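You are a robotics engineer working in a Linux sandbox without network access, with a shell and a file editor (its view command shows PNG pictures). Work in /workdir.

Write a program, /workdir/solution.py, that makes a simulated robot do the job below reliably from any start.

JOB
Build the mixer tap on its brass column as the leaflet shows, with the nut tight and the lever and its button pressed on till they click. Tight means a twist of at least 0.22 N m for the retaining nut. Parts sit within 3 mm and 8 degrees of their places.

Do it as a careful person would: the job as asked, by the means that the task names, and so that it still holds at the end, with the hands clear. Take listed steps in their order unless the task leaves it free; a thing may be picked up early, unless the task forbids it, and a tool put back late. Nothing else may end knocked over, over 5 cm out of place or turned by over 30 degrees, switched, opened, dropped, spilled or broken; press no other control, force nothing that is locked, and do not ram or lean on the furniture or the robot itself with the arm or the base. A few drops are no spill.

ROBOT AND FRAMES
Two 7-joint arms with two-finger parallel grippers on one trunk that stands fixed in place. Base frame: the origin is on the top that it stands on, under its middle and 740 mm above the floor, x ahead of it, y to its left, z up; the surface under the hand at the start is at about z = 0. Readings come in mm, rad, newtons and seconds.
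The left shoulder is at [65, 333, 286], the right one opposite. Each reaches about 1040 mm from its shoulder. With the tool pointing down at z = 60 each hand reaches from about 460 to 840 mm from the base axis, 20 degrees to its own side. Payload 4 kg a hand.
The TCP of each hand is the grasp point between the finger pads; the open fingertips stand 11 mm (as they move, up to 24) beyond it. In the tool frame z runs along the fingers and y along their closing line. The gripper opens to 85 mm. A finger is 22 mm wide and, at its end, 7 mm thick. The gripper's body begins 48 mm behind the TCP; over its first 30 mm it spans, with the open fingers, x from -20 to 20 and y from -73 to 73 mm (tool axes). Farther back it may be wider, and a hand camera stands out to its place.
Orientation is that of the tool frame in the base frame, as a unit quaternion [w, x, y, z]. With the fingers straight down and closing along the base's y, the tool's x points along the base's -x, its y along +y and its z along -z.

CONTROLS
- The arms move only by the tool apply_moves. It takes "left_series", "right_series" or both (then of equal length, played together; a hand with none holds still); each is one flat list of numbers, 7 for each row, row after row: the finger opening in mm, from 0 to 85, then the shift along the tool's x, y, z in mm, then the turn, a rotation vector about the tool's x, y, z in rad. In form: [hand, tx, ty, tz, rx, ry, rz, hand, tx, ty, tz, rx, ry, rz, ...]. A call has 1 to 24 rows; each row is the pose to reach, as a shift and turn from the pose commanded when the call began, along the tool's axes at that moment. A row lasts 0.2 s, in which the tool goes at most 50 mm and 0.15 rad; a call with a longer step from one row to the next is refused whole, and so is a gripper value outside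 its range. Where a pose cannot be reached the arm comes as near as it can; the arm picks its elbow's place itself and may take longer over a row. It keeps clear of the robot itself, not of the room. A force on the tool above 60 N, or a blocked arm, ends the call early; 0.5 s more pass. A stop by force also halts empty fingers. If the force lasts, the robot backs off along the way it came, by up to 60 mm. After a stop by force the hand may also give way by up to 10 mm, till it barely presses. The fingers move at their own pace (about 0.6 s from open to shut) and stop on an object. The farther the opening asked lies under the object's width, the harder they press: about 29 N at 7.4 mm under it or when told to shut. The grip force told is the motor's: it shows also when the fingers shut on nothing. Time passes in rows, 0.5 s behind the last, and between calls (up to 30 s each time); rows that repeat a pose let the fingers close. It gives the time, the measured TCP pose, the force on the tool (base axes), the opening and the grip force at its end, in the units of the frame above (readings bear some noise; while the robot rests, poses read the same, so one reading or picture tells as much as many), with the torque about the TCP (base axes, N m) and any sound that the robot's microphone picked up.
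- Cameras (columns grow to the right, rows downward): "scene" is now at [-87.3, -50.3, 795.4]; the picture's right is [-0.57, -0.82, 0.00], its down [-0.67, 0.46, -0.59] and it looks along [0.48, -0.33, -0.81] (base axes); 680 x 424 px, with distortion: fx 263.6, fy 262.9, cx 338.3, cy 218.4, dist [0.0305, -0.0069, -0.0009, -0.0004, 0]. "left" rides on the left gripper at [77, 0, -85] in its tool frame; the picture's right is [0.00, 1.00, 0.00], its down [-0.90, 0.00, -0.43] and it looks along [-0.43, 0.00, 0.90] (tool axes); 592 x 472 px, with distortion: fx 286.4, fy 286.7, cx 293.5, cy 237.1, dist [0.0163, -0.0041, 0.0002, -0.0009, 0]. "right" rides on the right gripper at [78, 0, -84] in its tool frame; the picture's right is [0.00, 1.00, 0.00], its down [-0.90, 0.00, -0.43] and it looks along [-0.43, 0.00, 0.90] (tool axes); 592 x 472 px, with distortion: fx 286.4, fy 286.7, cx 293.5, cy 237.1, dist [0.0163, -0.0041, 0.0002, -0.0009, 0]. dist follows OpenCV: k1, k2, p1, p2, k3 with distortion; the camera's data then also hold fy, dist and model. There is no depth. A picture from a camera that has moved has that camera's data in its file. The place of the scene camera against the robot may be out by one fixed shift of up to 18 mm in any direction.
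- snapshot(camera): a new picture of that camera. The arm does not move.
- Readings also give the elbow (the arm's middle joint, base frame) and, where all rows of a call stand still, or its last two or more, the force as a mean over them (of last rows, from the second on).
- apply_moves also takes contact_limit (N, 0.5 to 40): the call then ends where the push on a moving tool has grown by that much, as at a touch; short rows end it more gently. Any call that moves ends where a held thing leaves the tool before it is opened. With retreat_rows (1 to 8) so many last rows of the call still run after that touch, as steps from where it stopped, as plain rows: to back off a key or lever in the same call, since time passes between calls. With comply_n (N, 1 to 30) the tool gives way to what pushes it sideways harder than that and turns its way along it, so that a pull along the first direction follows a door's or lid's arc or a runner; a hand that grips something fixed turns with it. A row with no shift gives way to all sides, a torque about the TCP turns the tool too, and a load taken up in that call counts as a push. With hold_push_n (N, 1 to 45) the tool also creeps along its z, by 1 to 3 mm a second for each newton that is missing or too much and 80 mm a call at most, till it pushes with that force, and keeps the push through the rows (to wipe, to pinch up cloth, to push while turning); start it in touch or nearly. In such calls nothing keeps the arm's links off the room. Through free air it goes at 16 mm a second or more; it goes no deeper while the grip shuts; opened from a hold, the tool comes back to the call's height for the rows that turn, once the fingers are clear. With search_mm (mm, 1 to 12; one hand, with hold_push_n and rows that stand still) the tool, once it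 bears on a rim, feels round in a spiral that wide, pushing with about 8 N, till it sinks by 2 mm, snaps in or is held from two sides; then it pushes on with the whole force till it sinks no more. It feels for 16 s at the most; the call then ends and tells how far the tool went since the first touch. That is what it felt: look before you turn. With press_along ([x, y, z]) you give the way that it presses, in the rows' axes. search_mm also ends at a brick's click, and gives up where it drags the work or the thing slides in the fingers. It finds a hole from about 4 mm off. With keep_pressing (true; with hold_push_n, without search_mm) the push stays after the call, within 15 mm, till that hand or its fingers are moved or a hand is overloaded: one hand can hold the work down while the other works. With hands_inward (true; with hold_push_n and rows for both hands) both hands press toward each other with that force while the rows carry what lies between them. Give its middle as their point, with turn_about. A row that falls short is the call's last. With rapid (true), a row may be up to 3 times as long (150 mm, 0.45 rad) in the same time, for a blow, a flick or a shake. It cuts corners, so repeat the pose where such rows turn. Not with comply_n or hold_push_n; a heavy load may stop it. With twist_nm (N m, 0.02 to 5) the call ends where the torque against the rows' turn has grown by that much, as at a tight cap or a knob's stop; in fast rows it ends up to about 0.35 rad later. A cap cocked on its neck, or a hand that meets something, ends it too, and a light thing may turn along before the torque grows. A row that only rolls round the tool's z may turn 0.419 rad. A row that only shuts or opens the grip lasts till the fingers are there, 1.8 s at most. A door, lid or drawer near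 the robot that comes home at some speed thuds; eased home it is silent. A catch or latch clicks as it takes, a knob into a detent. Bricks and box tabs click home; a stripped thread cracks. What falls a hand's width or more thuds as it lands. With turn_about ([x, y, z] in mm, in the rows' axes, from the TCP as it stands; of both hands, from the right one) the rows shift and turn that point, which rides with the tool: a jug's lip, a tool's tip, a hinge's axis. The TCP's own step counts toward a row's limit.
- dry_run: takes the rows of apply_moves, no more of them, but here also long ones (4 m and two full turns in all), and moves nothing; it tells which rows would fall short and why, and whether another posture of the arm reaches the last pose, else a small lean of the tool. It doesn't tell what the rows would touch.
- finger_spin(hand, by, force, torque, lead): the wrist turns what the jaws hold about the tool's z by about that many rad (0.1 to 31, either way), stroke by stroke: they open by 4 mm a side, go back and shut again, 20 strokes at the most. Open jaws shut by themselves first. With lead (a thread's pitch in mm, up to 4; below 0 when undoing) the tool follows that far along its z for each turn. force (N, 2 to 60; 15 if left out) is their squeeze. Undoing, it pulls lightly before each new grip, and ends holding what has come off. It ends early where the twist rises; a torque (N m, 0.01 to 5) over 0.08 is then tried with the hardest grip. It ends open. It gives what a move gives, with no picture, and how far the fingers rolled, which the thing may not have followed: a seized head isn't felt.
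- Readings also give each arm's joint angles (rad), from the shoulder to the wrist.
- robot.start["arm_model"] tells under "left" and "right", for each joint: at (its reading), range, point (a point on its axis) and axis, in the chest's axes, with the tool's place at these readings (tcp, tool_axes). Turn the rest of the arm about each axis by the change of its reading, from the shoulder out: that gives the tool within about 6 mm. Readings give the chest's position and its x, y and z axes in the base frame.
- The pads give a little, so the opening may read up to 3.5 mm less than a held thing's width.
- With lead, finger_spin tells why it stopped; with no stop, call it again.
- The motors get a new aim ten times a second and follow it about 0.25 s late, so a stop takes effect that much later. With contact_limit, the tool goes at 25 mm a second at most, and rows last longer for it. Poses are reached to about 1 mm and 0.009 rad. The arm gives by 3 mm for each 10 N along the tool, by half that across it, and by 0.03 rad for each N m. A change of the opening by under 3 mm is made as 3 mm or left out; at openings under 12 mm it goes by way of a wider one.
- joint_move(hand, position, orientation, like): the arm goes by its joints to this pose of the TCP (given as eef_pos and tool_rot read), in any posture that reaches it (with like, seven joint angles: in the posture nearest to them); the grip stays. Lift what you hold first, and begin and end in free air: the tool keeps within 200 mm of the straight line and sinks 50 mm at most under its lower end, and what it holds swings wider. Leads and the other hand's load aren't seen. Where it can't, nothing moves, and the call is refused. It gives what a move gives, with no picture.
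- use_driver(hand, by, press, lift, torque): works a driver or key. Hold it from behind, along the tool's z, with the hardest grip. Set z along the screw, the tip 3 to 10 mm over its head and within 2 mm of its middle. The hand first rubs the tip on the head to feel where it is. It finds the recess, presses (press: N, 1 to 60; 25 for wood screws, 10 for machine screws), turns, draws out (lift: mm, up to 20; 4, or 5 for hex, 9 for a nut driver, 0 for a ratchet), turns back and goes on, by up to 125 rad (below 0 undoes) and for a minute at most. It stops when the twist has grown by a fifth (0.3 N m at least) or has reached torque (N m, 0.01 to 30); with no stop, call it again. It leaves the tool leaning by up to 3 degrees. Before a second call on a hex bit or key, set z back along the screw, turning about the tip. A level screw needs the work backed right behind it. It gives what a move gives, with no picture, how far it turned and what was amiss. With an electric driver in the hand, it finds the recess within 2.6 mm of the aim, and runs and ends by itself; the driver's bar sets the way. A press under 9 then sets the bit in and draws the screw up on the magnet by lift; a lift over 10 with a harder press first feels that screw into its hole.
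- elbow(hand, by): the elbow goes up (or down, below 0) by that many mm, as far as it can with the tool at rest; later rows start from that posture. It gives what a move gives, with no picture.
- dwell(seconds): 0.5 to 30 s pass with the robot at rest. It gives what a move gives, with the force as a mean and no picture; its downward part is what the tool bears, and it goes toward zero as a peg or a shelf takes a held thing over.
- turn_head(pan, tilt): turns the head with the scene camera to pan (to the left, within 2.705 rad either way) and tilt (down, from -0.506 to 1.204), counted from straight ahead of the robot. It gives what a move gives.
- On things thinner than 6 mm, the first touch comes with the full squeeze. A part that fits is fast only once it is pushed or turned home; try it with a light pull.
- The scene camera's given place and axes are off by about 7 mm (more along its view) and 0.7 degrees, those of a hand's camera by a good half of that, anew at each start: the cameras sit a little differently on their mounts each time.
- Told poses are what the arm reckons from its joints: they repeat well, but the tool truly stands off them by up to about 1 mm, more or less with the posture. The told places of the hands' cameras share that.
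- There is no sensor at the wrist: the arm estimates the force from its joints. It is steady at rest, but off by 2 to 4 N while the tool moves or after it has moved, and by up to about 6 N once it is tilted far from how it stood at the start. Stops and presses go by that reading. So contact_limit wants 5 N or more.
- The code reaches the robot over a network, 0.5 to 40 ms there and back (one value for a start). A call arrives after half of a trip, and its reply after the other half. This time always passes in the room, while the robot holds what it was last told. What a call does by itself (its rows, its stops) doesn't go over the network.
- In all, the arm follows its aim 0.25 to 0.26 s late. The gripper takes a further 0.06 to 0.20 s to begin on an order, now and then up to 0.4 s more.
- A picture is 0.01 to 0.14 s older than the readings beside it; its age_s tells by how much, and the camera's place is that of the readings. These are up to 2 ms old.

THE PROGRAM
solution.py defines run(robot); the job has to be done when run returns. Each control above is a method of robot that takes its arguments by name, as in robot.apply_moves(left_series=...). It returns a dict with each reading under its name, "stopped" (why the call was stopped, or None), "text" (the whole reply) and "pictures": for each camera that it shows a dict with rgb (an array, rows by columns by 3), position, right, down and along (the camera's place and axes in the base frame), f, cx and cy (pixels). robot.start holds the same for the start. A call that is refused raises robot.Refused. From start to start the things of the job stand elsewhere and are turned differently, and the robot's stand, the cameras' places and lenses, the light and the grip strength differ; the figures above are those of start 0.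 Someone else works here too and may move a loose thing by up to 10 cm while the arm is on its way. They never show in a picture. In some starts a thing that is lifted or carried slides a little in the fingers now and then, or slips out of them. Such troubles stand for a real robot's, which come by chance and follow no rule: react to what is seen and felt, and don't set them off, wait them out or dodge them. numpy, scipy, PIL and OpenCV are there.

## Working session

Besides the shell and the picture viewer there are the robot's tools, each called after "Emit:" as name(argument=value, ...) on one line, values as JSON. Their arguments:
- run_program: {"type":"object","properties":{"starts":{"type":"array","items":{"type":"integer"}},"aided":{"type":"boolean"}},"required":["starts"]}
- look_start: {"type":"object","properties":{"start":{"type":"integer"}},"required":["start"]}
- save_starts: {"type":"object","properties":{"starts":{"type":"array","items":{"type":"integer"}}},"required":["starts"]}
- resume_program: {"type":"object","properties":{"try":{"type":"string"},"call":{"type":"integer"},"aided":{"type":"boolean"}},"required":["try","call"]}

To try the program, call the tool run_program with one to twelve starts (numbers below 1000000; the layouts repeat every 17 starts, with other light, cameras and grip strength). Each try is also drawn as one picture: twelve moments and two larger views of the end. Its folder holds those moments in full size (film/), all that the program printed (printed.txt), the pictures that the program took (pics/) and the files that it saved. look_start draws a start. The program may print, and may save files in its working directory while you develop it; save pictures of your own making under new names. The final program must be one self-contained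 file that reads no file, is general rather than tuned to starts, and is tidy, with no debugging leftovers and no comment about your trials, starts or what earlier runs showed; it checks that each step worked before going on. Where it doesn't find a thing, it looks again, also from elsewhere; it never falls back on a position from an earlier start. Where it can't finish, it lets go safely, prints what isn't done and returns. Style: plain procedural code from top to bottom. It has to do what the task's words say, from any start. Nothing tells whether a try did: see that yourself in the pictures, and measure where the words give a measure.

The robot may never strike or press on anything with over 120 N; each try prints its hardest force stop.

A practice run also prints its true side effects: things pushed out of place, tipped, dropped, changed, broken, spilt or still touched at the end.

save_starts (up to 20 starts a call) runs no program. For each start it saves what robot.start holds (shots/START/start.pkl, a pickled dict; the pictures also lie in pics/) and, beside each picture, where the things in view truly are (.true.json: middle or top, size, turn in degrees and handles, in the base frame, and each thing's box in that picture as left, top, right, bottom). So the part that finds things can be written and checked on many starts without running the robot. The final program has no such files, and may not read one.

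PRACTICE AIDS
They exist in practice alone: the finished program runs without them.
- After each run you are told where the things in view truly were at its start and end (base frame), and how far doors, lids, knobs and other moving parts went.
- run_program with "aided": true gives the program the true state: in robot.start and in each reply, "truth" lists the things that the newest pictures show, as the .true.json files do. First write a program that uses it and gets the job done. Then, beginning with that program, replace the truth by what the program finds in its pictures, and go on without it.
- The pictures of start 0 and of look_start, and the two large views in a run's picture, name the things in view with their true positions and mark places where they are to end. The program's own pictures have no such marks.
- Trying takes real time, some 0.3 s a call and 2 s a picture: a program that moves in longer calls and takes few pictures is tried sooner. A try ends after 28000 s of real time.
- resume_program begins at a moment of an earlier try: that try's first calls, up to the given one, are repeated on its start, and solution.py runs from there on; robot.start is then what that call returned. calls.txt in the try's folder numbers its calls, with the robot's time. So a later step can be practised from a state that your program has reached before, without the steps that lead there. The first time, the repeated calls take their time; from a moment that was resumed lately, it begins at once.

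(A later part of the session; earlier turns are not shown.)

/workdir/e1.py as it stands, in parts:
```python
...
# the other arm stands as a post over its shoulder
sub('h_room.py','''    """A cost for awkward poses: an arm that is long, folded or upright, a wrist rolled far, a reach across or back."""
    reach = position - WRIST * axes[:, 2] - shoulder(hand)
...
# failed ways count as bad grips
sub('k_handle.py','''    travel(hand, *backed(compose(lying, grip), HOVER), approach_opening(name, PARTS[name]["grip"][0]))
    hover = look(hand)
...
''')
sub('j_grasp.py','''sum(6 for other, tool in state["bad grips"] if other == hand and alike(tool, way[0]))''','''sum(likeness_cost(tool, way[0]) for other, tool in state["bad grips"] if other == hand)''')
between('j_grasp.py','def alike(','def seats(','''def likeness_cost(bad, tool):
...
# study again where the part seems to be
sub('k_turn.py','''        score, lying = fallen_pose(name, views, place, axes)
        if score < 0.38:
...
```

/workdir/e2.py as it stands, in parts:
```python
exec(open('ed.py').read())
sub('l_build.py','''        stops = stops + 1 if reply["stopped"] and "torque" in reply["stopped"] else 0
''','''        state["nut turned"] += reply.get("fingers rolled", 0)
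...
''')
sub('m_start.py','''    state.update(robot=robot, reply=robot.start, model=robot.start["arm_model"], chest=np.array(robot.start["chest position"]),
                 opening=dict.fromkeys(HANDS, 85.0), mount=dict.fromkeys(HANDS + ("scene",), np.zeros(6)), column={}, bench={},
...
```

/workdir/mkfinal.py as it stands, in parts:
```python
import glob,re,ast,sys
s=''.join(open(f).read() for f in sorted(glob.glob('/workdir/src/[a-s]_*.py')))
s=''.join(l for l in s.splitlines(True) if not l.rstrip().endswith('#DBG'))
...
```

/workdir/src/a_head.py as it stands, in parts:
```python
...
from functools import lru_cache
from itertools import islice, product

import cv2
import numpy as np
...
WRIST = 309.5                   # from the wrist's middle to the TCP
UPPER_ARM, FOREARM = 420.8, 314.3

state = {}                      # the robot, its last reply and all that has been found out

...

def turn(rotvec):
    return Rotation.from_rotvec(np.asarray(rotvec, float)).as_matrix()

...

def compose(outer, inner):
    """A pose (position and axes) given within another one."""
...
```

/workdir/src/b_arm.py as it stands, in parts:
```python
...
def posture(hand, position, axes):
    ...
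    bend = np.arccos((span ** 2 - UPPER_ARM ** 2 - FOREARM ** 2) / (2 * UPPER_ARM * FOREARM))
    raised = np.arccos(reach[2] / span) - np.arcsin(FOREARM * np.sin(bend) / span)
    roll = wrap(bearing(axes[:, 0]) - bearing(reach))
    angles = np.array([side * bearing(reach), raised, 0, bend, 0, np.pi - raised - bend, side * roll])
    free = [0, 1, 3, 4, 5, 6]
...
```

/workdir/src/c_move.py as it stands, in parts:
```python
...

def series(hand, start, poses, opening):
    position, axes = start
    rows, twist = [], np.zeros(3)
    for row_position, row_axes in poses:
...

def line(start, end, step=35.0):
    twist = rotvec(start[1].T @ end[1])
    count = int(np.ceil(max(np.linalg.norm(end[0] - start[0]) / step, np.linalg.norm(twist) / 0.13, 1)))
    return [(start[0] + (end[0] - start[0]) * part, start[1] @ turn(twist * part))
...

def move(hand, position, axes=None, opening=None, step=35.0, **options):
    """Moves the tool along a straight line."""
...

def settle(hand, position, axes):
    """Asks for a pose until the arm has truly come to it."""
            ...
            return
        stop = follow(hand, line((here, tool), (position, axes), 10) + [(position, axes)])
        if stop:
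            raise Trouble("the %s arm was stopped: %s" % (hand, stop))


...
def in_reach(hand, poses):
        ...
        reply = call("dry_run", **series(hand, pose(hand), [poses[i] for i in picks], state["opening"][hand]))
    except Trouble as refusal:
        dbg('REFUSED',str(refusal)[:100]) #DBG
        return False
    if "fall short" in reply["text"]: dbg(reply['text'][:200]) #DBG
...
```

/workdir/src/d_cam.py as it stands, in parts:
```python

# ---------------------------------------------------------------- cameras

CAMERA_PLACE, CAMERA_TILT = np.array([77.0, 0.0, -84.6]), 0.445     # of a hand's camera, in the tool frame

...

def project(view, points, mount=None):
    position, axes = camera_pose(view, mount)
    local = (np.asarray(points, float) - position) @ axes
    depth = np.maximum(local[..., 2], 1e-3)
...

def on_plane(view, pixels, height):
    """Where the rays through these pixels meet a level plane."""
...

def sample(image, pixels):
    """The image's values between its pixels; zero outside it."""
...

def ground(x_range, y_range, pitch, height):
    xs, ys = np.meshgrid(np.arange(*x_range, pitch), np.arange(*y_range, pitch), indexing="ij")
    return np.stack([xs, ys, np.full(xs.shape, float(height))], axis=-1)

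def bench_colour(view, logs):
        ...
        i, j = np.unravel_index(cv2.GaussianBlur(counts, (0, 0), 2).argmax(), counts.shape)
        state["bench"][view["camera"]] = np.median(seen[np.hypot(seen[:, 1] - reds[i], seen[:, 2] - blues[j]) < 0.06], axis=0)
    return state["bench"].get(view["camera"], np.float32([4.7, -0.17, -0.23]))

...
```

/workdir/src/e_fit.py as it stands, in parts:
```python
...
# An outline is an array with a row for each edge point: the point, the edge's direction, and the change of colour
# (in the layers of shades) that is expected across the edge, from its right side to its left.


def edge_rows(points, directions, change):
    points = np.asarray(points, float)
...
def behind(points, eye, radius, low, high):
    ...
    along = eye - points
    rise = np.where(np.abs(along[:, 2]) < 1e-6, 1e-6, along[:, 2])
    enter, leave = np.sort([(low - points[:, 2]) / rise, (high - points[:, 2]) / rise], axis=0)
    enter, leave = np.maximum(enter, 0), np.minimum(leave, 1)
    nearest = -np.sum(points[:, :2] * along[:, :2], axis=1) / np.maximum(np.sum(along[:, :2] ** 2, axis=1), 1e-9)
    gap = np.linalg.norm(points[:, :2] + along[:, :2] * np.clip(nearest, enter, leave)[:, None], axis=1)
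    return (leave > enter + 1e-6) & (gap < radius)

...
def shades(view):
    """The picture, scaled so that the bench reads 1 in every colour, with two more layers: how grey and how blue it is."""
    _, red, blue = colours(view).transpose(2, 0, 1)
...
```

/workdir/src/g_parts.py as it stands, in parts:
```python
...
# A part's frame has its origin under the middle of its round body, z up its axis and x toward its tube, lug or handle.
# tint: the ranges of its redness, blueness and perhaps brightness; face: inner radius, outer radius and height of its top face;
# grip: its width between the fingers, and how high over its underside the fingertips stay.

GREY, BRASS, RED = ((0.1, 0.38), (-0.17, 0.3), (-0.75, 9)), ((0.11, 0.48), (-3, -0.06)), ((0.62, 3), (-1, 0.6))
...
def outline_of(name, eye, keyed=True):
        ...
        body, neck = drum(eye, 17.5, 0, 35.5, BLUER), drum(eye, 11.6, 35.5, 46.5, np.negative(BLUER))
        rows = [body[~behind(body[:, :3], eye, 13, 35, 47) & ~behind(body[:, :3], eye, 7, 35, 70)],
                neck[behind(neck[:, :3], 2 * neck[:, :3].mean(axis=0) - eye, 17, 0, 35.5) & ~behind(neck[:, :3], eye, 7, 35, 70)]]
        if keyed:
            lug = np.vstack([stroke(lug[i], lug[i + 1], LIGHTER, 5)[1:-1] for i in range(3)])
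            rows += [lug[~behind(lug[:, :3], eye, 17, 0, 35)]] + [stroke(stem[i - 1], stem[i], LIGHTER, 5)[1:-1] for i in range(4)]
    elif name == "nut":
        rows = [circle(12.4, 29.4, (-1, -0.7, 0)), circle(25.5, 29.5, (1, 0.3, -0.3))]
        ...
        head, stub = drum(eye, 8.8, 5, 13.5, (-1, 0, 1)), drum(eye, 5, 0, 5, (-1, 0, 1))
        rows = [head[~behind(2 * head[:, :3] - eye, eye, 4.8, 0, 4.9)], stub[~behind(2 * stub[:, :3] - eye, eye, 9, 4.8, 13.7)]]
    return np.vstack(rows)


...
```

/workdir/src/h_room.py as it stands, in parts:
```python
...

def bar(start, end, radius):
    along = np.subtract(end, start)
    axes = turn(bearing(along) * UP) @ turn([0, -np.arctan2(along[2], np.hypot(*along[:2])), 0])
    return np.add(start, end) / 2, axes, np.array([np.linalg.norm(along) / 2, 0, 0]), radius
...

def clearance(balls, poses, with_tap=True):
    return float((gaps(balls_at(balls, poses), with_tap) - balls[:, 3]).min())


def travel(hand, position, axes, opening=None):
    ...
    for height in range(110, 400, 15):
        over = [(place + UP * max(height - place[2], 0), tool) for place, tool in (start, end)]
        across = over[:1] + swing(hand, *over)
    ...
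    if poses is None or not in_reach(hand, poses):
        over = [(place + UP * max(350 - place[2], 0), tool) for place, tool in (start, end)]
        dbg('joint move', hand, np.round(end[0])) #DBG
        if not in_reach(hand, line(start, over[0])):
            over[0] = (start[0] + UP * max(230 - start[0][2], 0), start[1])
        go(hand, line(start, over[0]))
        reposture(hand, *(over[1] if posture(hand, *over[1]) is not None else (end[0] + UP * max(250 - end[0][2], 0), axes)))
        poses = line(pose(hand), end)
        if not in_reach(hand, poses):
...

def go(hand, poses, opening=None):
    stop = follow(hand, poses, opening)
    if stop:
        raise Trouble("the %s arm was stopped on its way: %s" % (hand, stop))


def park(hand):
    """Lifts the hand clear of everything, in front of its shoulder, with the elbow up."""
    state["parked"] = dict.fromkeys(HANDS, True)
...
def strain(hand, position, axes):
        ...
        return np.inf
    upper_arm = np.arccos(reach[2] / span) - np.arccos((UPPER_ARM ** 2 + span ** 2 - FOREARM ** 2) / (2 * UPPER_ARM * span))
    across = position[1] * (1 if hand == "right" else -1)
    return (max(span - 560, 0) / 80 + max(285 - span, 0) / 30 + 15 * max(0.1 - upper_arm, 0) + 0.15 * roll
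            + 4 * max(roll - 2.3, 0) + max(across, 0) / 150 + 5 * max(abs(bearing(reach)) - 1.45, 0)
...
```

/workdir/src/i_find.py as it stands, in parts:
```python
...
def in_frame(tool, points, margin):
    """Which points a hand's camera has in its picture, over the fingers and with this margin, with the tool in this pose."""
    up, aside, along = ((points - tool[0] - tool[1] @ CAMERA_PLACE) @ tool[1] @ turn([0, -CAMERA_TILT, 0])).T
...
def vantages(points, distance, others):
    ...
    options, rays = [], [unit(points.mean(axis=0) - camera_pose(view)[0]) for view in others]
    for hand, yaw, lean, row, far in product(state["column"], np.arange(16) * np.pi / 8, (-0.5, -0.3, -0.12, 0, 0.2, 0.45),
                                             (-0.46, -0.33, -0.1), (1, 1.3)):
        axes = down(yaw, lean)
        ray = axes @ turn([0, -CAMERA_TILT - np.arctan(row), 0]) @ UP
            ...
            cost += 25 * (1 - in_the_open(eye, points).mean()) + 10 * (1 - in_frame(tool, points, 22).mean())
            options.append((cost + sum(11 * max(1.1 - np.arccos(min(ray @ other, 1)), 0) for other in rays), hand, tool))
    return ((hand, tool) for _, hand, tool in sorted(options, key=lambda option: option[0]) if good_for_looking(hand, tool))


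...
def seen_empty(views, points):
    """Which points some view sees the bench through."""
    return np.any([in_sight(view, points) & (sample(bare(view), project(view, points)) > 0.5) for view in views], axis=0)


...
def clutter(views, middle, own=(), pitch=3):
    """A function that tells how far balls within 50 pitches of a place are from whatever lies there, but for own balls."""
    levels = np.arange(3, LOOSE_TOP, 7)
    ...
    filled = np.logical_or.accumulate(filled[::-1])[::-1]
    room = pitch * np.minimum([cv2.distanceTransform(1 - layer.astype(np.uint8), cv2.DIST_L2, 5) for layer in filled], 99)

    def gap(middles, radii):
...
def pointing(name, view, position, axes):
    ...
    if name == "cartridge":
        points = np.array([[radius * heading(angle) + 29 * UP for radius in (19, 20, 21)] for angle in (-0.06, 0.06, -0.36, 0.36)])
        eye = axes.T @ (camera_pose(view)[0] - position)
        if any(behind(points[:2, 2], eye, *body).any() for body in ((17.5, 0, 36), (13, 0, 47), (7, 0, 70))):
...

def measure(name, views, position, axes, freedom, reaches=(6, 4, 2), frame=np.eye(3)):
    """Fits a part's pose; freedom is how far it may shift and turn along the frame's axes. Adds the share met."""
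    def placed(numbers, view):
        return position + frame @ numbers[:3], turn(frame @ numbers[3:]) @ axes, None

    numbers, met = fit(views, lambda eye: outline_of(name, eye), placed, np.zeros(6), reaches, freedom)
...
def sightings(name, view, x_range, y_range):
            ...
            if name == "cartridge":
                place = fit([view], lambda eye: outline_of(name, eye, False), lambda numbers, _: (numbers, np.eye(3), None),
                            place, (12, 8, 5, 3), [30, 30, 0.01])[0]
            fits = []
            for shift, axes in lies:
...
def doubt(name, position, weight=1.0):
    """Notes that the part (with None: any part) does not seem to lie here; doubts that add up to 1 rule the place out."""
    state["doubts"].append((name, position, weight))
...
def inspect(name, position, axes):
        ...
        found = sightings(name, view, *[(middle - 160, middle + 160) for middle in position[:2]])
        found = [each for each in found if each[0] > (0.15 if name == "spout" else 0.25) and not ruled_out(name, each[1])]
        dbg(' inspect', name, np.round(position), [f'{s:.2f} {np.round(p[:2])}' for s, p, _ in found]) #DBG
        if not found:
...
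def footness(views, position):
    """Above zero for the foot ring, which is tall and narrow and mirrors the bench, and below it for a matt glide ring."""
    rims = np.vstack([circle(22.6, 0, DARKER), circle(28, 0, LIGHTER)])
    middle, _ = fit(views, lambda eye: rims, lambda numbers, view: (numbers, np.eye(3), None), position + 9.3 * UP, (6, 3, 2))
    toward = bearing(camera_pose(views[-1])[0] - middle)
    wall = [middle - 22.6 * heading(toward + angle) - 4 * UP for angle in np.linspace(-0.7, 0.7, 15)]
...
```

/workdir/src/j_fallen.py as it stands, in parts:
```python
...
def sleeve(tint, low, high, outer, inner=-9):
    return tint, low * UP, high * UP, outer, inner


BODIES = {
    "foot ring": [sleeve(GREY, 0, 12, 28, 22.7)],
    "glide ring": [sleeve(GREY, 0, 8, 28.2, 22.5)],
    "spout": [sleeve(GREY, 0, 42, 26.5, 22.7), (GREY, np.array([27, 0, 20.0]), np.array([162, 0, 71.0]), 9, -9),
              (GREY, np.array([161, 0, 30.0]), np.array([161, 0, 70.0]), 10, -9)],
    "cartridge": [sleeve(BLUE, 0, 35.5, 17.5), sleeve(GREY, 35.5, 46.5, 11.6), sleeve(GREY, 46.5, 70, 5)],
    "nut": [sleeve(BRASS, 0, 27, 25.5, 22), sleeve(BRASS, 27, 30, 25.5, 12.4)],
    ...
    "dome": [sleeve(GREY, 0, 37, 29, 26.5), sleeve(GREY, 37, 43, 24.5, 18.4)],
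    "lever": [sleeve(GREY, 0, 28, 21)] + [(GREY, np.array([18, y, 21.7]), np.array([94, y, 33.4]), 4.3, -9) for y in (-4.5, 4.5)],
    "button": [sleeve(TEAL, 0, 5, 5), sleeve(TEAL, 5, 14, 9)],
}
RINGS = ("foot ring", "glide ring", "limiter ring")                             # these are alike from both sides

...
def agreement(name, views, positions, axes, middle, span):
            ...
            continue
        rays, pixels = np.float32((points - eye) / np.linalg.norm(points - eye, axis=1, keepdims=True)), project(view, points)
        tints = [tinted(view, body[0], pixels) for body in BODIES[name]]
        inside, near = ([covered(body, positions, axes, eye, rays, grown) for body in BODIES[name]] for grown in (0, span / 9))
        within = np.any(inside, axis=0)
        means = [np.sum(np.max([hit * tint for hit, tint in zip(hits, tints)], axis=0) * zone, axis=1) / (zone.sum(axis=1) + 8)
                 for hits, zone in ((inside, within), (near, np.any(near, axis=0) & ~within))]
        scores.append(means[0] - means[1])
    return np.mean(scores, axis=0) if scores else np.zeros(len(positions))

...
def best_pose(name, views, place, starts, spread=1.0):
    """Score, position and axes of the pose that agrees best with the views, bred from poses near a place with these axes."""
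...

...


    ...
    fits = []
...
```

```bash
cd /workdir; cat > e3.py <<'E'
exec(open('ed.py').read())
# ---- a_head
sub('a_head.py','''def turn(rotvec):
    return Rotation.from_rotvec(np.asarray(rotvec, float)).as_matrix()''','''def turn(vector):
    return Rotation.from_rotvec(np.asarray(vector, float)).as_matrix()''')
sub('b_arm.py','''    raised = np.arccos(reach[2] / span) - np.arcsin(FOREARM * np.sin(bend) / span)''','''    pitch = np.arccos(reach[2] / span) - np.arcsin(FOREARM * np.sin(bend) / span)''')
sub('b_arm.py','''raised, 0, bend, 0, np.pi - raised - bend,''','''pitch, 0, bend, 0, np.pi - pitch - bend,''')
sub('c_move.py','''    except Trouble as refusal:
        dbg('REFUSED',str(refusal)[:100]) #DBG
''','''    except Trouble:
        dbg('REFUSED') #DBG
''')
sub('c_move.py','''def series(hand, start, poses, opening):
''','''def series(hand, start, poses, opening):
    """The rows that take the tool from a start through these poses."""
''')
sub('c_move.py','''def line(start, end, step=35.0):
''','''def line(start, end, step=35.0):
    """Poses along the straight way from one pose to another, a row apart."""
''')
between('c_move.py','def move(hand','def settle(','''def go(hand, poses, opening=None):
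    """Follows poses on which nothing is to be met."""
    stop = follow(hand, poses, opening)
    if stop:
        raise Trouble("the %s arm was stopped on its way: %s" % (hand, stop))


''')
sub('c_move.py','''        stop = follow(hand, line((here, tool), (position, axes), 10) + [(position, axes)])
        if stop:
            raise Trouble("the %s arm was stopped: %s" % (hand, stop))
''','''        go(hand, line((here, tool), (position, axes), 10) + [(position, axes)])
''')
between('h_room.py','def go(hand','def park(','')
sub('l_build.py','''move(hand, *backed(tool, HOVER), step=15)''','''follow(hand, line(tool, backed(tool, HOVER), 15))''')
# ---- cameras
between('d_cam.py','def on_plane(','def sample(','')
sub('d_cam.py','''        state["bench"][view["camera"]] = np.median(seen[np.hypot(seen[:, 1] - reds[i], seen[:, 2] - blues[j]) < 0.06], axis=0)
''','''        common = np.hypot(seen[:, 1] - reds[i], seen[:, 2] - blues[j]) < 0.06
        state["bench"][view["camera"]] = np.median(seen[common], axis=0)
''')
sub('d_cam.py','''def project(view, points, mount=None):
''','''def project(view, points, mount=None):
    """The pixels at which a view shows these points."""
''')
sub('d_cam.py','''def ground(x_range, y_range, pitch, height):
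''','''def ground(x_range, y_range, pitch, height):
    """A level grid of points."""
''')
sub('d_cam.py','''
# ---------------------------------------------------------------- cameras''','''

# ---------------------------------------------------------------- cameras''')
sub('e_fit.py','''"""The picture, scaled so that the bench reads 1 in every colour, with two more layers: how grey and how blue it is."""''','''"""The picture, scaled so that the bench reads 1 in each colour, and two more layers: how grey and blue it is."""''')
sub('e_fit.py','''from its right side to its left.


def edge_rows''','''from its right side to its left.

def edge_rows''')
sub('e_fit.py','''    enter, leave = np.sort([(low - points[:, 2]) / rise, (high - points[:, 2]) / rise], axis=0)
    enter, leave = np.maximum(enter, 0), np.minimum(leave, 1)
''','''    first, last = np.sort([(low - points[:, 2]) / climb, (high - points[:, 2]) / climb], axis=0)
    first, last = np.maximum(first, 0), np.minimum(last, 1)
''')
sub('e_fit.py','    rise = np.where(np.abs','    climb = np.where(np.abs')
sub('e_fit.py','np.clip(nearest, enter, leave)','np.clip(nearest, first, last)')
sub('e_fit.py','(leave > enter + 1e-6)','(last > first + 1e-6)')
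sub('f_plate.py','''    def placed(numbers, view):''','''    def placed(numbers, _):''')
sub('f_plate.py','''    return best



def plate_outline''','''    return best


def plate_outline''')
# ---- parts
sub('g_parts.py','''# tint: the ranges of its redness, blueness and perhaps brightness; face: inner radius, outer radius and height of its top face;
# grip: its width between the fingers, and how high over its underside the fingertips stay.''','''# tint: the ranges of its redness, blueness and perhaps brightness
# face: the inner radius, outer radius and height of its top face
# grip: its width between the fingers, and how high over its underside the fingertips stay''')
sub('g_parts.py','''        rows = [body[~behind(body[:, :3], eye, 13, 35, 47) & ~behind(body[:, :3], eye, 7, 35, 70)],
                neck[behind(neck[:, :3], 2 * neck[:, :3].mean(axis=0) - eye, 17, 0, 35.5) & ~behind(neck[:, :3], eye, 7, 35, 70)]]
        if keyed:
            lug = np.vstack([stroke(lug[i], lug[i + 1], LIGHTER, 5)[1:-1] for i in range(3)])
            rows += [lug[~behind(lug[:, :3], eye, 17, 0, 35)]] + [stroke(stem[i - 1], stem[i], LIGHTER, 5)[1:-1] for i in range(4)]
''','''        before_body = behind(neck[:, :3], 2 * neck[:, :3].mean(axis=0) - eye, 17, 0, 35.5)
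        rows = [body[~behind(body[:, :3], eye, 13, 35, 47) & ~behind(body[:, :3], eye, 7, 35, 70)],
                neck[before_body & ~behind(neck[:, :3], eye, 7, 35, 70)]]
        if keyed:
            lug = np.vstack([stroke(lug[i], lug[i + 1], LIGHTER, 5)[1:-1] for i in range(3)])
            rows += [lug[~behind(lug[:, :3], eye, 17, 0, 35)]]
            rows += [stroke(stem[i - 1], stem[i], LIGHTER, 5)[1:-1] for i in range(4)]
''')
sub('g_parts.py','''        rows = [head[~behind(2 * head[:, :3] - eye, eye, 4.8, 0, 4.9)], stub[~behind(2 * stub[:, :3] - eye, eye, 9, 4.8, 13.7)]]
''','''        rows = [head[~behind(2 * head[:, :3] - eye, eye, 4.8, 0, 4.9)],
                stub[~behind(2 * stub[:, :3] - eye, eye, 9, 4.8, 13.7)]]
''')
# ---- room
sub('h_room.py','''        reposture(hand, *(over[1] if posture(hand, *over[1]) is not None else (end[0] + UP * max(250 - end[0][2], 0), axes)))
''','''        if posture(hand, *over[1]) is None:
            over[1] = raised(end, max(250 - end[0][2], 0))
        reposture(hand, *over[1])
''')
sub('h_room.py','''            over[0] = (start[0] + UP * max(230 - start[0][2], 0), start[1])
''','''            over[0] = raised(start, max(230 - start[0][2], 0))
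''')
sub('h_room.py','''        over = [(place + UP * max(350 - place[2], 0), tool) for place, tool in (start, end)]''','''        over = [raised(tool, max(350 - tool[0][2], 0)) for tool in (start, end)]''')
sub('h_room.py','''        over = [(place + UP * max(height - place[2], 0), tool) for place, tool in (start, end)]''','''        over = [raised(tool, max(height - tool[0][2], 0)) for tool in (start, end)]''')
sub('h_room.py','''    upper_arm = np.arccos(reach[2] / span) - np.arccos((UPPER_ARM ** 2 + span ** 2 - FOREARM ** 2) / (2 * UPPER_ARM * span))
''','''    elbow = np.arccos((UPPER_ARM ** 2 + span ** 2 - FOREARM ** 2) / (2 * UPPER_ARM * span))
    pitch = np.arccos(reach[2] / span) - elbow
''')
sub('h_room.py','max(0.1 - upper_arm, 0)','max(0.1 - pitch, 0)')
sub('h_room.py','''def bar(start, end, radius):
''','''def bar(start, end, radius):
    """The block of a round bar."""
''')
sub('h_room.py','''def clearance(balls, poses, with_tap=True):
''','''def clearance(balls, poses, with_tap=True):
    """How near the balls come to a block at any of these poses."""
''')
# ---- finding
sub('i_find.py','''"""Which points a hand's camera has in its picture, over the fingers and with this margin, with the tool in this pose."""''','''"""Which points a hand's camera has in its picture, over the fingers and with this margin, from this tool pose."""''')
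sub('i_find.py','''    for hand, yaw, lean, row, far in product(state["column"], np.arange(16) * np.pi / 8, (-0.5, -0.3, -0.12, 0, 0.2, 0.45),
                                             (-0.46, -0.33, -0.1), (1, 1.3)):
''','''    yaws, leans, rows = np.arange(16) * np.pi / 8, (-0.5, -0.3, -0.12, 0, 0.2, 0.45), (-0.46, -0.33, -0.1)
    for hand, yaw, lean, row, far in product(state["column"], yaws, leans, rows, (1, 1.3)):
''')
sub('i_find.py','''            options.append((cost + sum(11 * max(1.1 - np.arccos(min(ray @ other, 1)), 0) for other in rays), hand, tool))
    return ((hand, tool) for _, hand, tool in sorted(options, key=lambda option: option[0]) if good_for_looking(hand, tool))
''','''            cost += sum(11 * max(1.1 - np.arccos(min(ray @ other, 1)), 0) for other in rays)
            options.append((cost, hand, tool))
    return ((hand, tool) for _, hand, tool in sorted(options, key=FIRST) if good_for_looking(hand, tool))
''')
sub('i_find.py','''    return np.any([in_sight(view, points) & (sample(bare(view), project(view, points)) > 0.5) for view in views], axis=0)
''','''    empty = np.zeros(points.shape[:-1], bool)
    for view in views:
        empty |= in_sight(view, points) & (sample(bare(view), project(view, points)) > 0.5)
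    return empty
''')
sub('i_find.py','''"""A function that tells how far balls within 50 pitches of a place are from whatever lies there, but for own balls."""''','''"""A function that tells how far balls within 50 pitches of a place are from all that lies there but own balls."""''')
sub('i_find.py','''    room = pitch * np.minimum([cv2.distanceTransform(1 - layer.astype(np.uint8), cv2.DIST_L2, 5) for layer in filled], 99)
''','''    room = pitch * np.minimum([cv2.distanceTransform(np.uint8(~layer), cv2.DIST_L2, 5) for layer in filled], 99)
''')
sub('i_find.py','''        points = np.array([[radius * heading(angle) + 29 * UP for radius in (19, 20, 21)] for angle in (-0.06, 0.06, -0.36, 0.36)])
''','''        points = np.array([np.outer((19, 20, 21), heading(angle)) + 29 * UP for angle in (-0.06, 0.06, -0.36, 0.36)])
''')
sub('i_find.py','''                place = fit([view], lambda eye: outline_of(name, eye, False), lambda numbers, _: (numbers, np.eye(3), None),
                            place, (12, 8, 5, 3), [30, 30, 0.01])[0]
''','''                place, _ = fit([view], lambda eye: outline_of(name, eye, False), upright_at, place, (12, 8, 5, 3),
                               [30, 30, 0.01])
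''')
sub('i_find.py','''    middle, _ = fit(views, lambda eye: rims, lambda numbers, view: (numbers, np.eye(3), None), position + 9.3 * UP, (6, 3, 2))
''','''    middle, _ = fit(views, lambda _: rims, upright_at, position + 9.3 * UP, (6, 3, 2))
''')
sub('i_find.py','''def measure(name, views, position, axes, freedom, reaches=(6, 4, 2), frame=np.eye(3)):
    """Fits a part's pose; freedom is how far it may shift and turn along the frame's axes. Adds the share met."""
    def placed(numbers, view):
        return position + frame @ numbers[:3], turn(frame @ numbers[3:]) @ axes, None
''','''def upright_at(numbers, _):
    return numbers, np.eye(3), None


def measure(name, views, position, axes, freedom, reaches=(6, 4, 2)):
    """Fits a part's pose; freedom is how far it may shift and turn. Adds the share of its edges that was met."""
    def placed(numbers, _):
        return position + numbers[:3], turn(numbers[3:]) @ axes, None
''')
sub('i_find.py','''"""Notes that the part (with None: any part) does not seem to lie here; doubts that add up to 1 rule the place out."""''','''"""Notes that the part (with None: any part) seems not to lie here; doubts that add up to 1 rule the place out."""''')
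sub('i_find.py','''        found = [each for each in found if each[0] > (0.15 if name == "spout" else 0.25) and not ruled_out(name, each[1])]
''','''        found = [each for each in found if each[0] > least and not ruled_out(name, each[1])]
''')
sub('i_find.py','''    for _ in range(3):
        view = look_at(landmarks(name, (position, axes)), 310 if name == "spout" else 210)
''','''    distance, least = (310, 0.15) if name == "spout" else (210, 0.25)
    for _ in range(3):
        view = look_at(landmarks(name, (position, axes)), distance)
''')
sub('i_find.py','''"""Above zero for the foot ring, which is tall and narrow and mirrors the bench, and below it for a matt glide ring."""''','''"""Above zero for the foot ring, which is tall and narrow and mirrors the bench; below for a matt glide ring."""''')
# ---- fallen
sub('j_fallen.py','''    "lever": [sleeve(GREY, 0, 28, 21)] + [(GREY, np.array([18, y, 21.7]), np.array([94, y, 33.4]), 4.3, -9) for y in (-4.5, 4.5)],
''','''    "lever": [sleeve(GREY, 0, 28, 21), rod((18, -4.5, 21.7), (94, -4.5, 33.4), 4.3),
              rod((18, 4.5, 21.7), (94, 4.5, 33.4), 4.3)],
''')
sub('j_fallen.py','''    "spout": [sleeve(GREY, 0, 42, 26.5, 22.7), (GREY, np.array([27, 0, 20.0]), np.array([162, 0, 71.0]), 9, -9),
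              (GREY, np.array([161, 0, 30.0]), np.array([161, 0, 70.0]), 10, -9)],
''','''    "spout": [sleeve(GREY, 0, 42, 26.5, 22.7), rod((27, 0, 20), (162, 0, 71), 9), rod((161, 0, 30), (161, 0, 70), 10)],
''')
sub('j_fallen.py','''    return tint, low * UP, high * UP, outer, inner

''','''    return tint, low * UP, high * UP, outer, inner


def rod(start, end, radius):
    return GREY, np.array(start, float), np.array(end, float), radius, -9

''')
sub('j_fallen.py','''        rays, pixels = np.float32((points - eye) / np.linalg.norm(points - eye, axis=1, keepdims=True)), project(view, points)
        tints = [tinted(view, body[0], pixels) for body in BODIES[name]]
        inside, near = ([covered(body, positions, axes, eye, rays, grown) for body in BODIES[name]] for grown in (0, span / 9))
        within = np.any(inside, axis=0)
        means = [np.sum(np.max([hit * tint for hit, tint in zip(hits, tints)], axis=0) * zone, axis=1) / (zone.sum(axis=1) + 8)
                 for hits, zone in ((inside, within), (near, np.any(near, axis=0) & ~within))]
        scores.append(means[0] - means[1])
''','''        rays = np.float32((points - eye) / np.linalg.norm(points - eye, axis=1, keepdims=True))
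        tints = np.array([tinted(view, body[0], project(view, points)) for body in BODIES[name]])[:, None]
        inside, near = (np.array([covered(body, positions, axes, eye, rays, grown) for body in BODIES[name]])
                        for grown in (0, span / 9))
        within, beside = (np.sum((hits * tints).max(axis=0) * zone, axis=1) / (zone.sum(axis=1) + 8) for hits, zone
                          in ((inside, inside.any(axis=0)), (near, near.any(axis=0) & ~inside.any(axis=0))))
        scores.append(within - beside)
''')
sub('j_fallen.py','''"""Score, position and axes of the pose that agrees best with the views, bred from poses near a place with these axes."""''','''"""Score, position and axes of the pose that agrees best with the views, bred from these axes near a place."""''')
sub('j_fallen.py','''"""Score and pose of the button. It is too small for its silhouette to tell, so edges are fitted to each way it can rest."""''','''"""Score and pose of the button. Its silhouette is too small to tell, so edges are fitted for each way it rests."""''')
sub('j_fallen.py','''    found = [best_pose(name, views, place, [turn(yaw * UP) @ turn(tilt) for yaw in np.arange(36) * np.pi / 18 for tilt in group])
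             for group in tilts]
''','''    yaws = np.arange(36) * np.pi / 18
    found = [best_pose(name, views, place, [turn(yaw * UP) @ turn(tilt) for yaw, tilt in product(yaws, group)])
             for group in tilts]
''')
sub('j_fallen.py','''    lying = resting(name, middle, bearing(axes[:, 2]), tilt) if on_bench and name not in ("lever", "spout") else (position, axes)
''','''    lying = (position, axes)
    if on_bench and name not in ("lever", "spout"):
        lying = resting(name, middle, bearing(axes[:, 2]), tilt)
''')
sub('j_fallen.py','''"""Leads to a part that may have fallen: its colour where the first pictures showed none, or showed the part itself."""''','''"""Leads to a part that may have fallen: its colour where the first views showed none, or showed the part itself."""''')
sub('j_fallen.py','''def tilt_of(axes):
    return float(np.arccos(np.clip(axes[2, 2], -1, 1)))


''','')
sub('a_head.py','''def compose(outer, inner):''','''def tilt_of(axes):
    return float(np.arccos(np.clip(axes[2, 2], -1, 1)))


def compose(outer, inner):''')
sub('j_fallen.py','''RINGS = ("foot ring", "glide ring", "limiter ring")                             # these are alike from both sides''','''RINGS = ("foot ring", "glide ring", "limiter ring")     # these are alike from both sides''')
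# ---- grasp
sub('j_grasp.py','''        for far, roll, lean, yaw in product((20, 35, 50, 65), np.arange(-1.2, 1.21, 0.2), (-0.2, 0, 0.2, 0.4, 0.6), (np.pi, 0)):
''','''        rolls, leans = np.arange(-1.2, 1.21, 0.2), (-0.2, 0, 0.2, 0.4, 0.6)
        for far, roll, lean, yaw in product((20, 35, 50, 65), rolls, leans, (np.pi, 0)):
''')
sub('j_grasp.py','''"""What it costs for the tool to come along these poses, from the last to the first: in strain, tilt and nearness."""''','''"""What it costs the tool to come along these poses, from the last to the first: in strain, tilt and nearness."""''')
sub('j_grasp.py','4 * np.arccos(np.clip(-way[0][1][2, 2], -1, 1))','4 * tilt_of(-way[0][1])')
sub('j_grasp.py','''    # A spout that is let go half rolled over falls upright.
    tilts = [turn([0, SPOUT_TIP, 0]) @ turn([roll, 0, 0]) for roll in (-0.5, 0, 0.5)] if name == "spout" else [np.eye(3)]
''','''    tilts = [np.eye(3)]
    if name == "spout":         # one that is let go half rolled over falls upright
        tilts = [turn([0, SPOUT_TIP, 0]) @ turn([roll, 0, 0]) for roll in (-0.5, 0, 0.5)]
''')
sub('j_grasp.py','''def choose_grip(name, lying, goals, rise):
    """The cheapest hand, grip and goal, or None. The part is to come down to one of its goals from rise over it."""''','''def choose_grip(name, lying, goals, height):
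    """The cheapest hand, grip and goal, or None. The part is to come down to one of its goals from this height."""''')
sub('j_grasp.py','part * rise','part * height')
sub('j_grasp.py','''def can_follow(hand, way):
''','''def can_follow(hand, way):
    """Whether the arm reaches both ends of a way with its elbow up."""
''')
sub('k_turn.py','def pick_up(name, goals, rise):','def pick_up(name, goals, height):')
sub('k_turn.py','choose_grip(name, lying, goals, rise)','choose_grip(name, lying, goals, height)')
sub('k_handle.py','''    return np.vstack([circle(22.5, 42, np.negative(GREYER)), circle(26.7, 42, GREYER), opening[np.hypot(*through.T) < 21]])
''','''    face = [circle(22.5, 42, np.negative(GREYER)), circle(26.7, 42, GREYER)]
    return np.vstack(face + [opening[np.hypot(*through.T) < 21]])
''')
sub('k_handle.py','''    reply = call("apply_moves", **series(hand, tool, [tool] * 4, 0), hold_push_n=10, search_mm=reach, press_along=(-tool[1][2]).tolist())
    dbg('  feel', np.round(pose(hand)[0] - tool[0], 1), str(reply['stopped'])[:90]) #DBG
''','''    follow(hand, [tool] * 4, hold_push_n=10, search_mm=reach, press_along=(-tool[1][2]).tolist())
    dbg('  feel', np.round(pose(hand)[0] - tool[0], 1), str(state['reply']['stopped'])[:90]) #DBG
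''')
sub('l_build.py','''        call("apply_moves", **series(hand, pose(hand), [pose(hand)] * 12, 0), hold_push_n=push)
''','''        follow(hand, [pose(hand)] * 12, hold_push_n=push)
''')
# ---- turning
sub('k_turn.py','''standing a fallen part up


def pinches''','''standing a fallen part up

def pinches''')
sub('k_turn.py','''        return 21, [(TUBE[0] + far * along, turn(roll * along)[:, 1]) for far in (25, 50) for roll in np.arange(12) * np.pi / 12]
''','''        return 21, [(TUBE[0] + far * along, turn(angle * along)[:, 1]) for far, angle in product((25, 50), angles)]
''')
sub('k_turn.py','''in its frame."""
    if name == "spout":
        along''','''in its frame."""
    angles = np.arange(12) * np.pi / 12
    if name == "spout":
        along''')
sub('k_turn.py','''    height, width = {"cartridge": (20, 35), "button": (9, 18)}.get(name, (PARTS[name]["height"] / 2, PARTS[name]["grip"][0]))
    level = bearing(axes[2]) + np.pi / 2
    return width, [(height * UP, heading(level + angle)) for angle in np.arange(12) * np.pi / 12]
''','''    height = {"cartridge": 20, "button": 9}.get(name, PARTS[name]["height"] / 2)
    width = 35 if name == "cartridge" else PARTS[name]["grip"][0]
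    return width, [(height * UP, heading(bearing(axes[2]) + np.pi / 2 + angle)) for angle in angles]
''')
sub('k_turn.py','''    width, found = pinches(name, axes)[0], []
    for (point, across), side, lean, depth in product(pinches(name, axes)[1], (1, -1), np.arange(-13, 14) * np.pi / 32, (1, 4, 9)):
''','''    (width, lines), found = pinches(name, axes), []
    for (point, across), side, lean, depth in product(lines, (1, -1), np.arange(-13, 14) * np.pi / 32, (1, 4, 9)):
''')
sub('k_turn.py','''    found = []
    for tilt in [(0, lean, 0) for lean in np.arange(-14, 15) * np.pi / 32] + [(roll, 0, 0) for roll in (-0.9, -0.6, -0.3, 0.3, 0.6, 0.9)]:
''','''    found, tilts = [], [(0, lean, 0) for lean in np.arange(-14, 15) * np.pi / 32]
    for tilt in tilts + [(roll, 0, 0) for roll in (-0.9, -0.6, -0.3, 0.3, 0.6, 0.9)]:
''')
sub('k_turn.py','''            found.append((cost + 3 * np.sum(np.square(tilt)) + drop / (2 if name == "button" else 6), (height * UP - middle * [1, 1, 0], tool[1])))
''','''            cost += 3 * np.sum(np.square(tilt)) + drop / (2 if name == "button" else 6)
            found.append((cost, (height * UP - middle * [1, 1, 0], tool[1])))
''')
between('k_turn.py','    options = [(cost + more, hand, grip, way, tool)','            total += way_cost','''    options = [(cost + more, hand, grip, way, tool)
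               for cost, hand, grip, way in ways_in(name, lying, candidates, balls, 6)
               for more, tool in releases(name, lying, grip, balls)]
    open_ways = (each for each in sorted(options, key=FIRST) if can_follow(each[1], [each[3][0], raised(each[3][3], 110)]))
    best = (np.inf, None)
    for cost, hand, grip, _, tool in islice(open_ways, 20):
        ends = [(cost + more + abs(np.hypot(*(place - shoulder(hand))[:2]) - 380) / 80,
                 compose((place, turn(yaw * UP)), tool))
                for (more, place), yaw in product(spots, np.arange(12) * np.pi / 6)]
        ends.sort(key=lambda each: each[0] + strain(hand, *each[1]) + strain(hand, *raised(each[1], 200)))
        for total, end in ends[:60]:
''')
sub('k_turn.py','''    open_ways = (each for each in sorted(options, key=FIRST) if can_follow(each[1], [each[3][0], raised(each[3][3], 110)]))
''','''    open_ways = ((cost, hand, grip, tool) for cost, hand, grip, way, tool in sorted(options, key=FIRST)
                 if can_follow(hand, [way[0], raised(way[3], 110)]))
''')
sub('k_turn.py','for cost, hand, grip, _, tool in islice','for cost, hand, grip, tool in islice')
sub('k_turn.py','''    points = place * [1, 1, 0] + np.array([(reach + 10) * heading(angle) + 15 * UP for angle in np.arange(8) * np.pi / 4])
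''','''    points = np.array([place * [1, 1, 0] + (reach + 10) * heading(k * np.pi / 4) + 15 * UP for k in range(8)])
''')
sub('k_turn.py','''        if any(standing_pose(other, views, place) for other in PARTS if other != name and PARTS[other]["tint"] == PARTS[name]["tint"]):
''','''        if any(standing_pose(other, views, place) for other in lookalikes):
''')
sub('k_turn.py','''fallen over."""
    for _ in range(7):''','''fallen over."""
    lookalikes = [other for other in PARTS if other != name and PARTS[other]["tint"] == PARTS[name]["tint"]]
    for _ in range(7):''')
sub('l_build.py','''    options = [(strain(hand, column + UP * 200, down(yaw)) + 0.5 * state["parked"][hand], hand, column, down(yaw))
               for hand, column in state["column"].items() for yaw in bearing(state["front"][:, 0]) + np.arange(8) * np.pi / 4]
''','''    yaws = bearing(state["front"][:, 0]) + np.arange(8) * np.pi / 4
    options = [(strain(hand, column + UP * 200, down(yaw)) + 0.5 * state["parked"][hand], hand, column, down(yaw))
               for (hand, column), yaw in product(state["column"].items(), yaws)]
''')
sub('l_build.py','''        arc = [compose((column, turn(angle * UP) @ state["front"]), grip) for angle in np.linspace(yaw, 0, 3 + int(abs(yaw) / 0.08))]
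''','''        arc = [compose((column, turn(angle * UP) @ state["front"]), grip) for angle in angles]
''')
sub('l_build.py','''swings it back."""
    options = []
''','''swings it back."""
    options, angles = [], np.linspace(yaw, 0, 3 + int(abs(yaw) / 0.08))
''')
sub('l_build.py','''"""After a trouble: lifts the hands, and stands a held part on the bench. A part that was lost may have upset others."""''','''"""Lifts the hands and stands a held part on the bench. A part that was lost may have upset others."""''')
sub('m_start.py','''    middle, yaw, mount, met = max((fit_plate(views, guess, yaw, np.zeros(6)) for guess in guesses), key=lambda each: each[3])
''','''    middle, yaw, mount, met = max((fit_plate(views, guess, yaw, np.zeros(6)) for guess in guesses), key=itemgetter(3))
''')
sub('a_head.py','''from itertools import islice, product
''','''from itertools import islice, product
from operator import itemgetter
''')
sub('a_head.py','''UPPER_ARM, FOREARM = 420.8, 314.3
''','''UPPER_ARM, FOREARM = 420.8, 314.3
FIRST = itemgetter(0)           # options and findings are tuples that begin with their cost or score
''')
import glob,re
for f in glob.glob('/workdir/src/[a-s]_*.py'):
    s=open(f).read(); o=[]
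    for l in s.splitlines(True):
        if '#DBG' not in l:
            l=l.replace('key=lambda option: option[0])','key=FIRST)').replace('key=lambda each: each[0])','key=FIRST)').replace('key=lambda each: -each[0])','key=FIRST, reverse=True)').replace('key=lambda each: each[1])','key=itemgetter(1))')
        o.append(l)
    open(f,'w').write(''.join(o))
E
python e3.py && python mkfinal.py; awk 'length>120 {print FILENAME":"FNR": "$0}' src/[a-s]_*.py | grep -v '#DBG'; grep -n "measure(" src/[a-s]_*.py | cut -c1-170; grep -n "move(" src/[a-s]_*.py
```

```text
unused ['run'] twice []
unused local in_reach {None}
2065 lines; long: []
src/i_find.py:180:def measure(name, views, position, axes, freedom, reaches=(6, 4, 2)):
src/i_find.py:211:                position, axes, met = measure(name, [view], *poses[np.argmax(marks)], lying_freedom(name), reaches)
src/j_fallen.py:137:    return measure(name, facing, *frame, [2, 2, 2, 0.01, 0.01, 0.1], (4, 2))[2] if facing else 0.55
src/j_fallen.py:165:            position, axes, met = measure(name, views, position, axes, lying_freedom(name))
src/k_handle.py:41:    position, axes, met = measure(name, [hover], *lying, lying_freedom(name))
src/k_handle.py:50:    lying = measure(name, [view, hover], position, axes, lying_freedom(name), (3, 2))[:2]
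```

```bash
cd /workdir; ./mk.sh z_dev; python -c "import ast;ast.parse(open('solution.py').read())"
```

```text
(no output)
```

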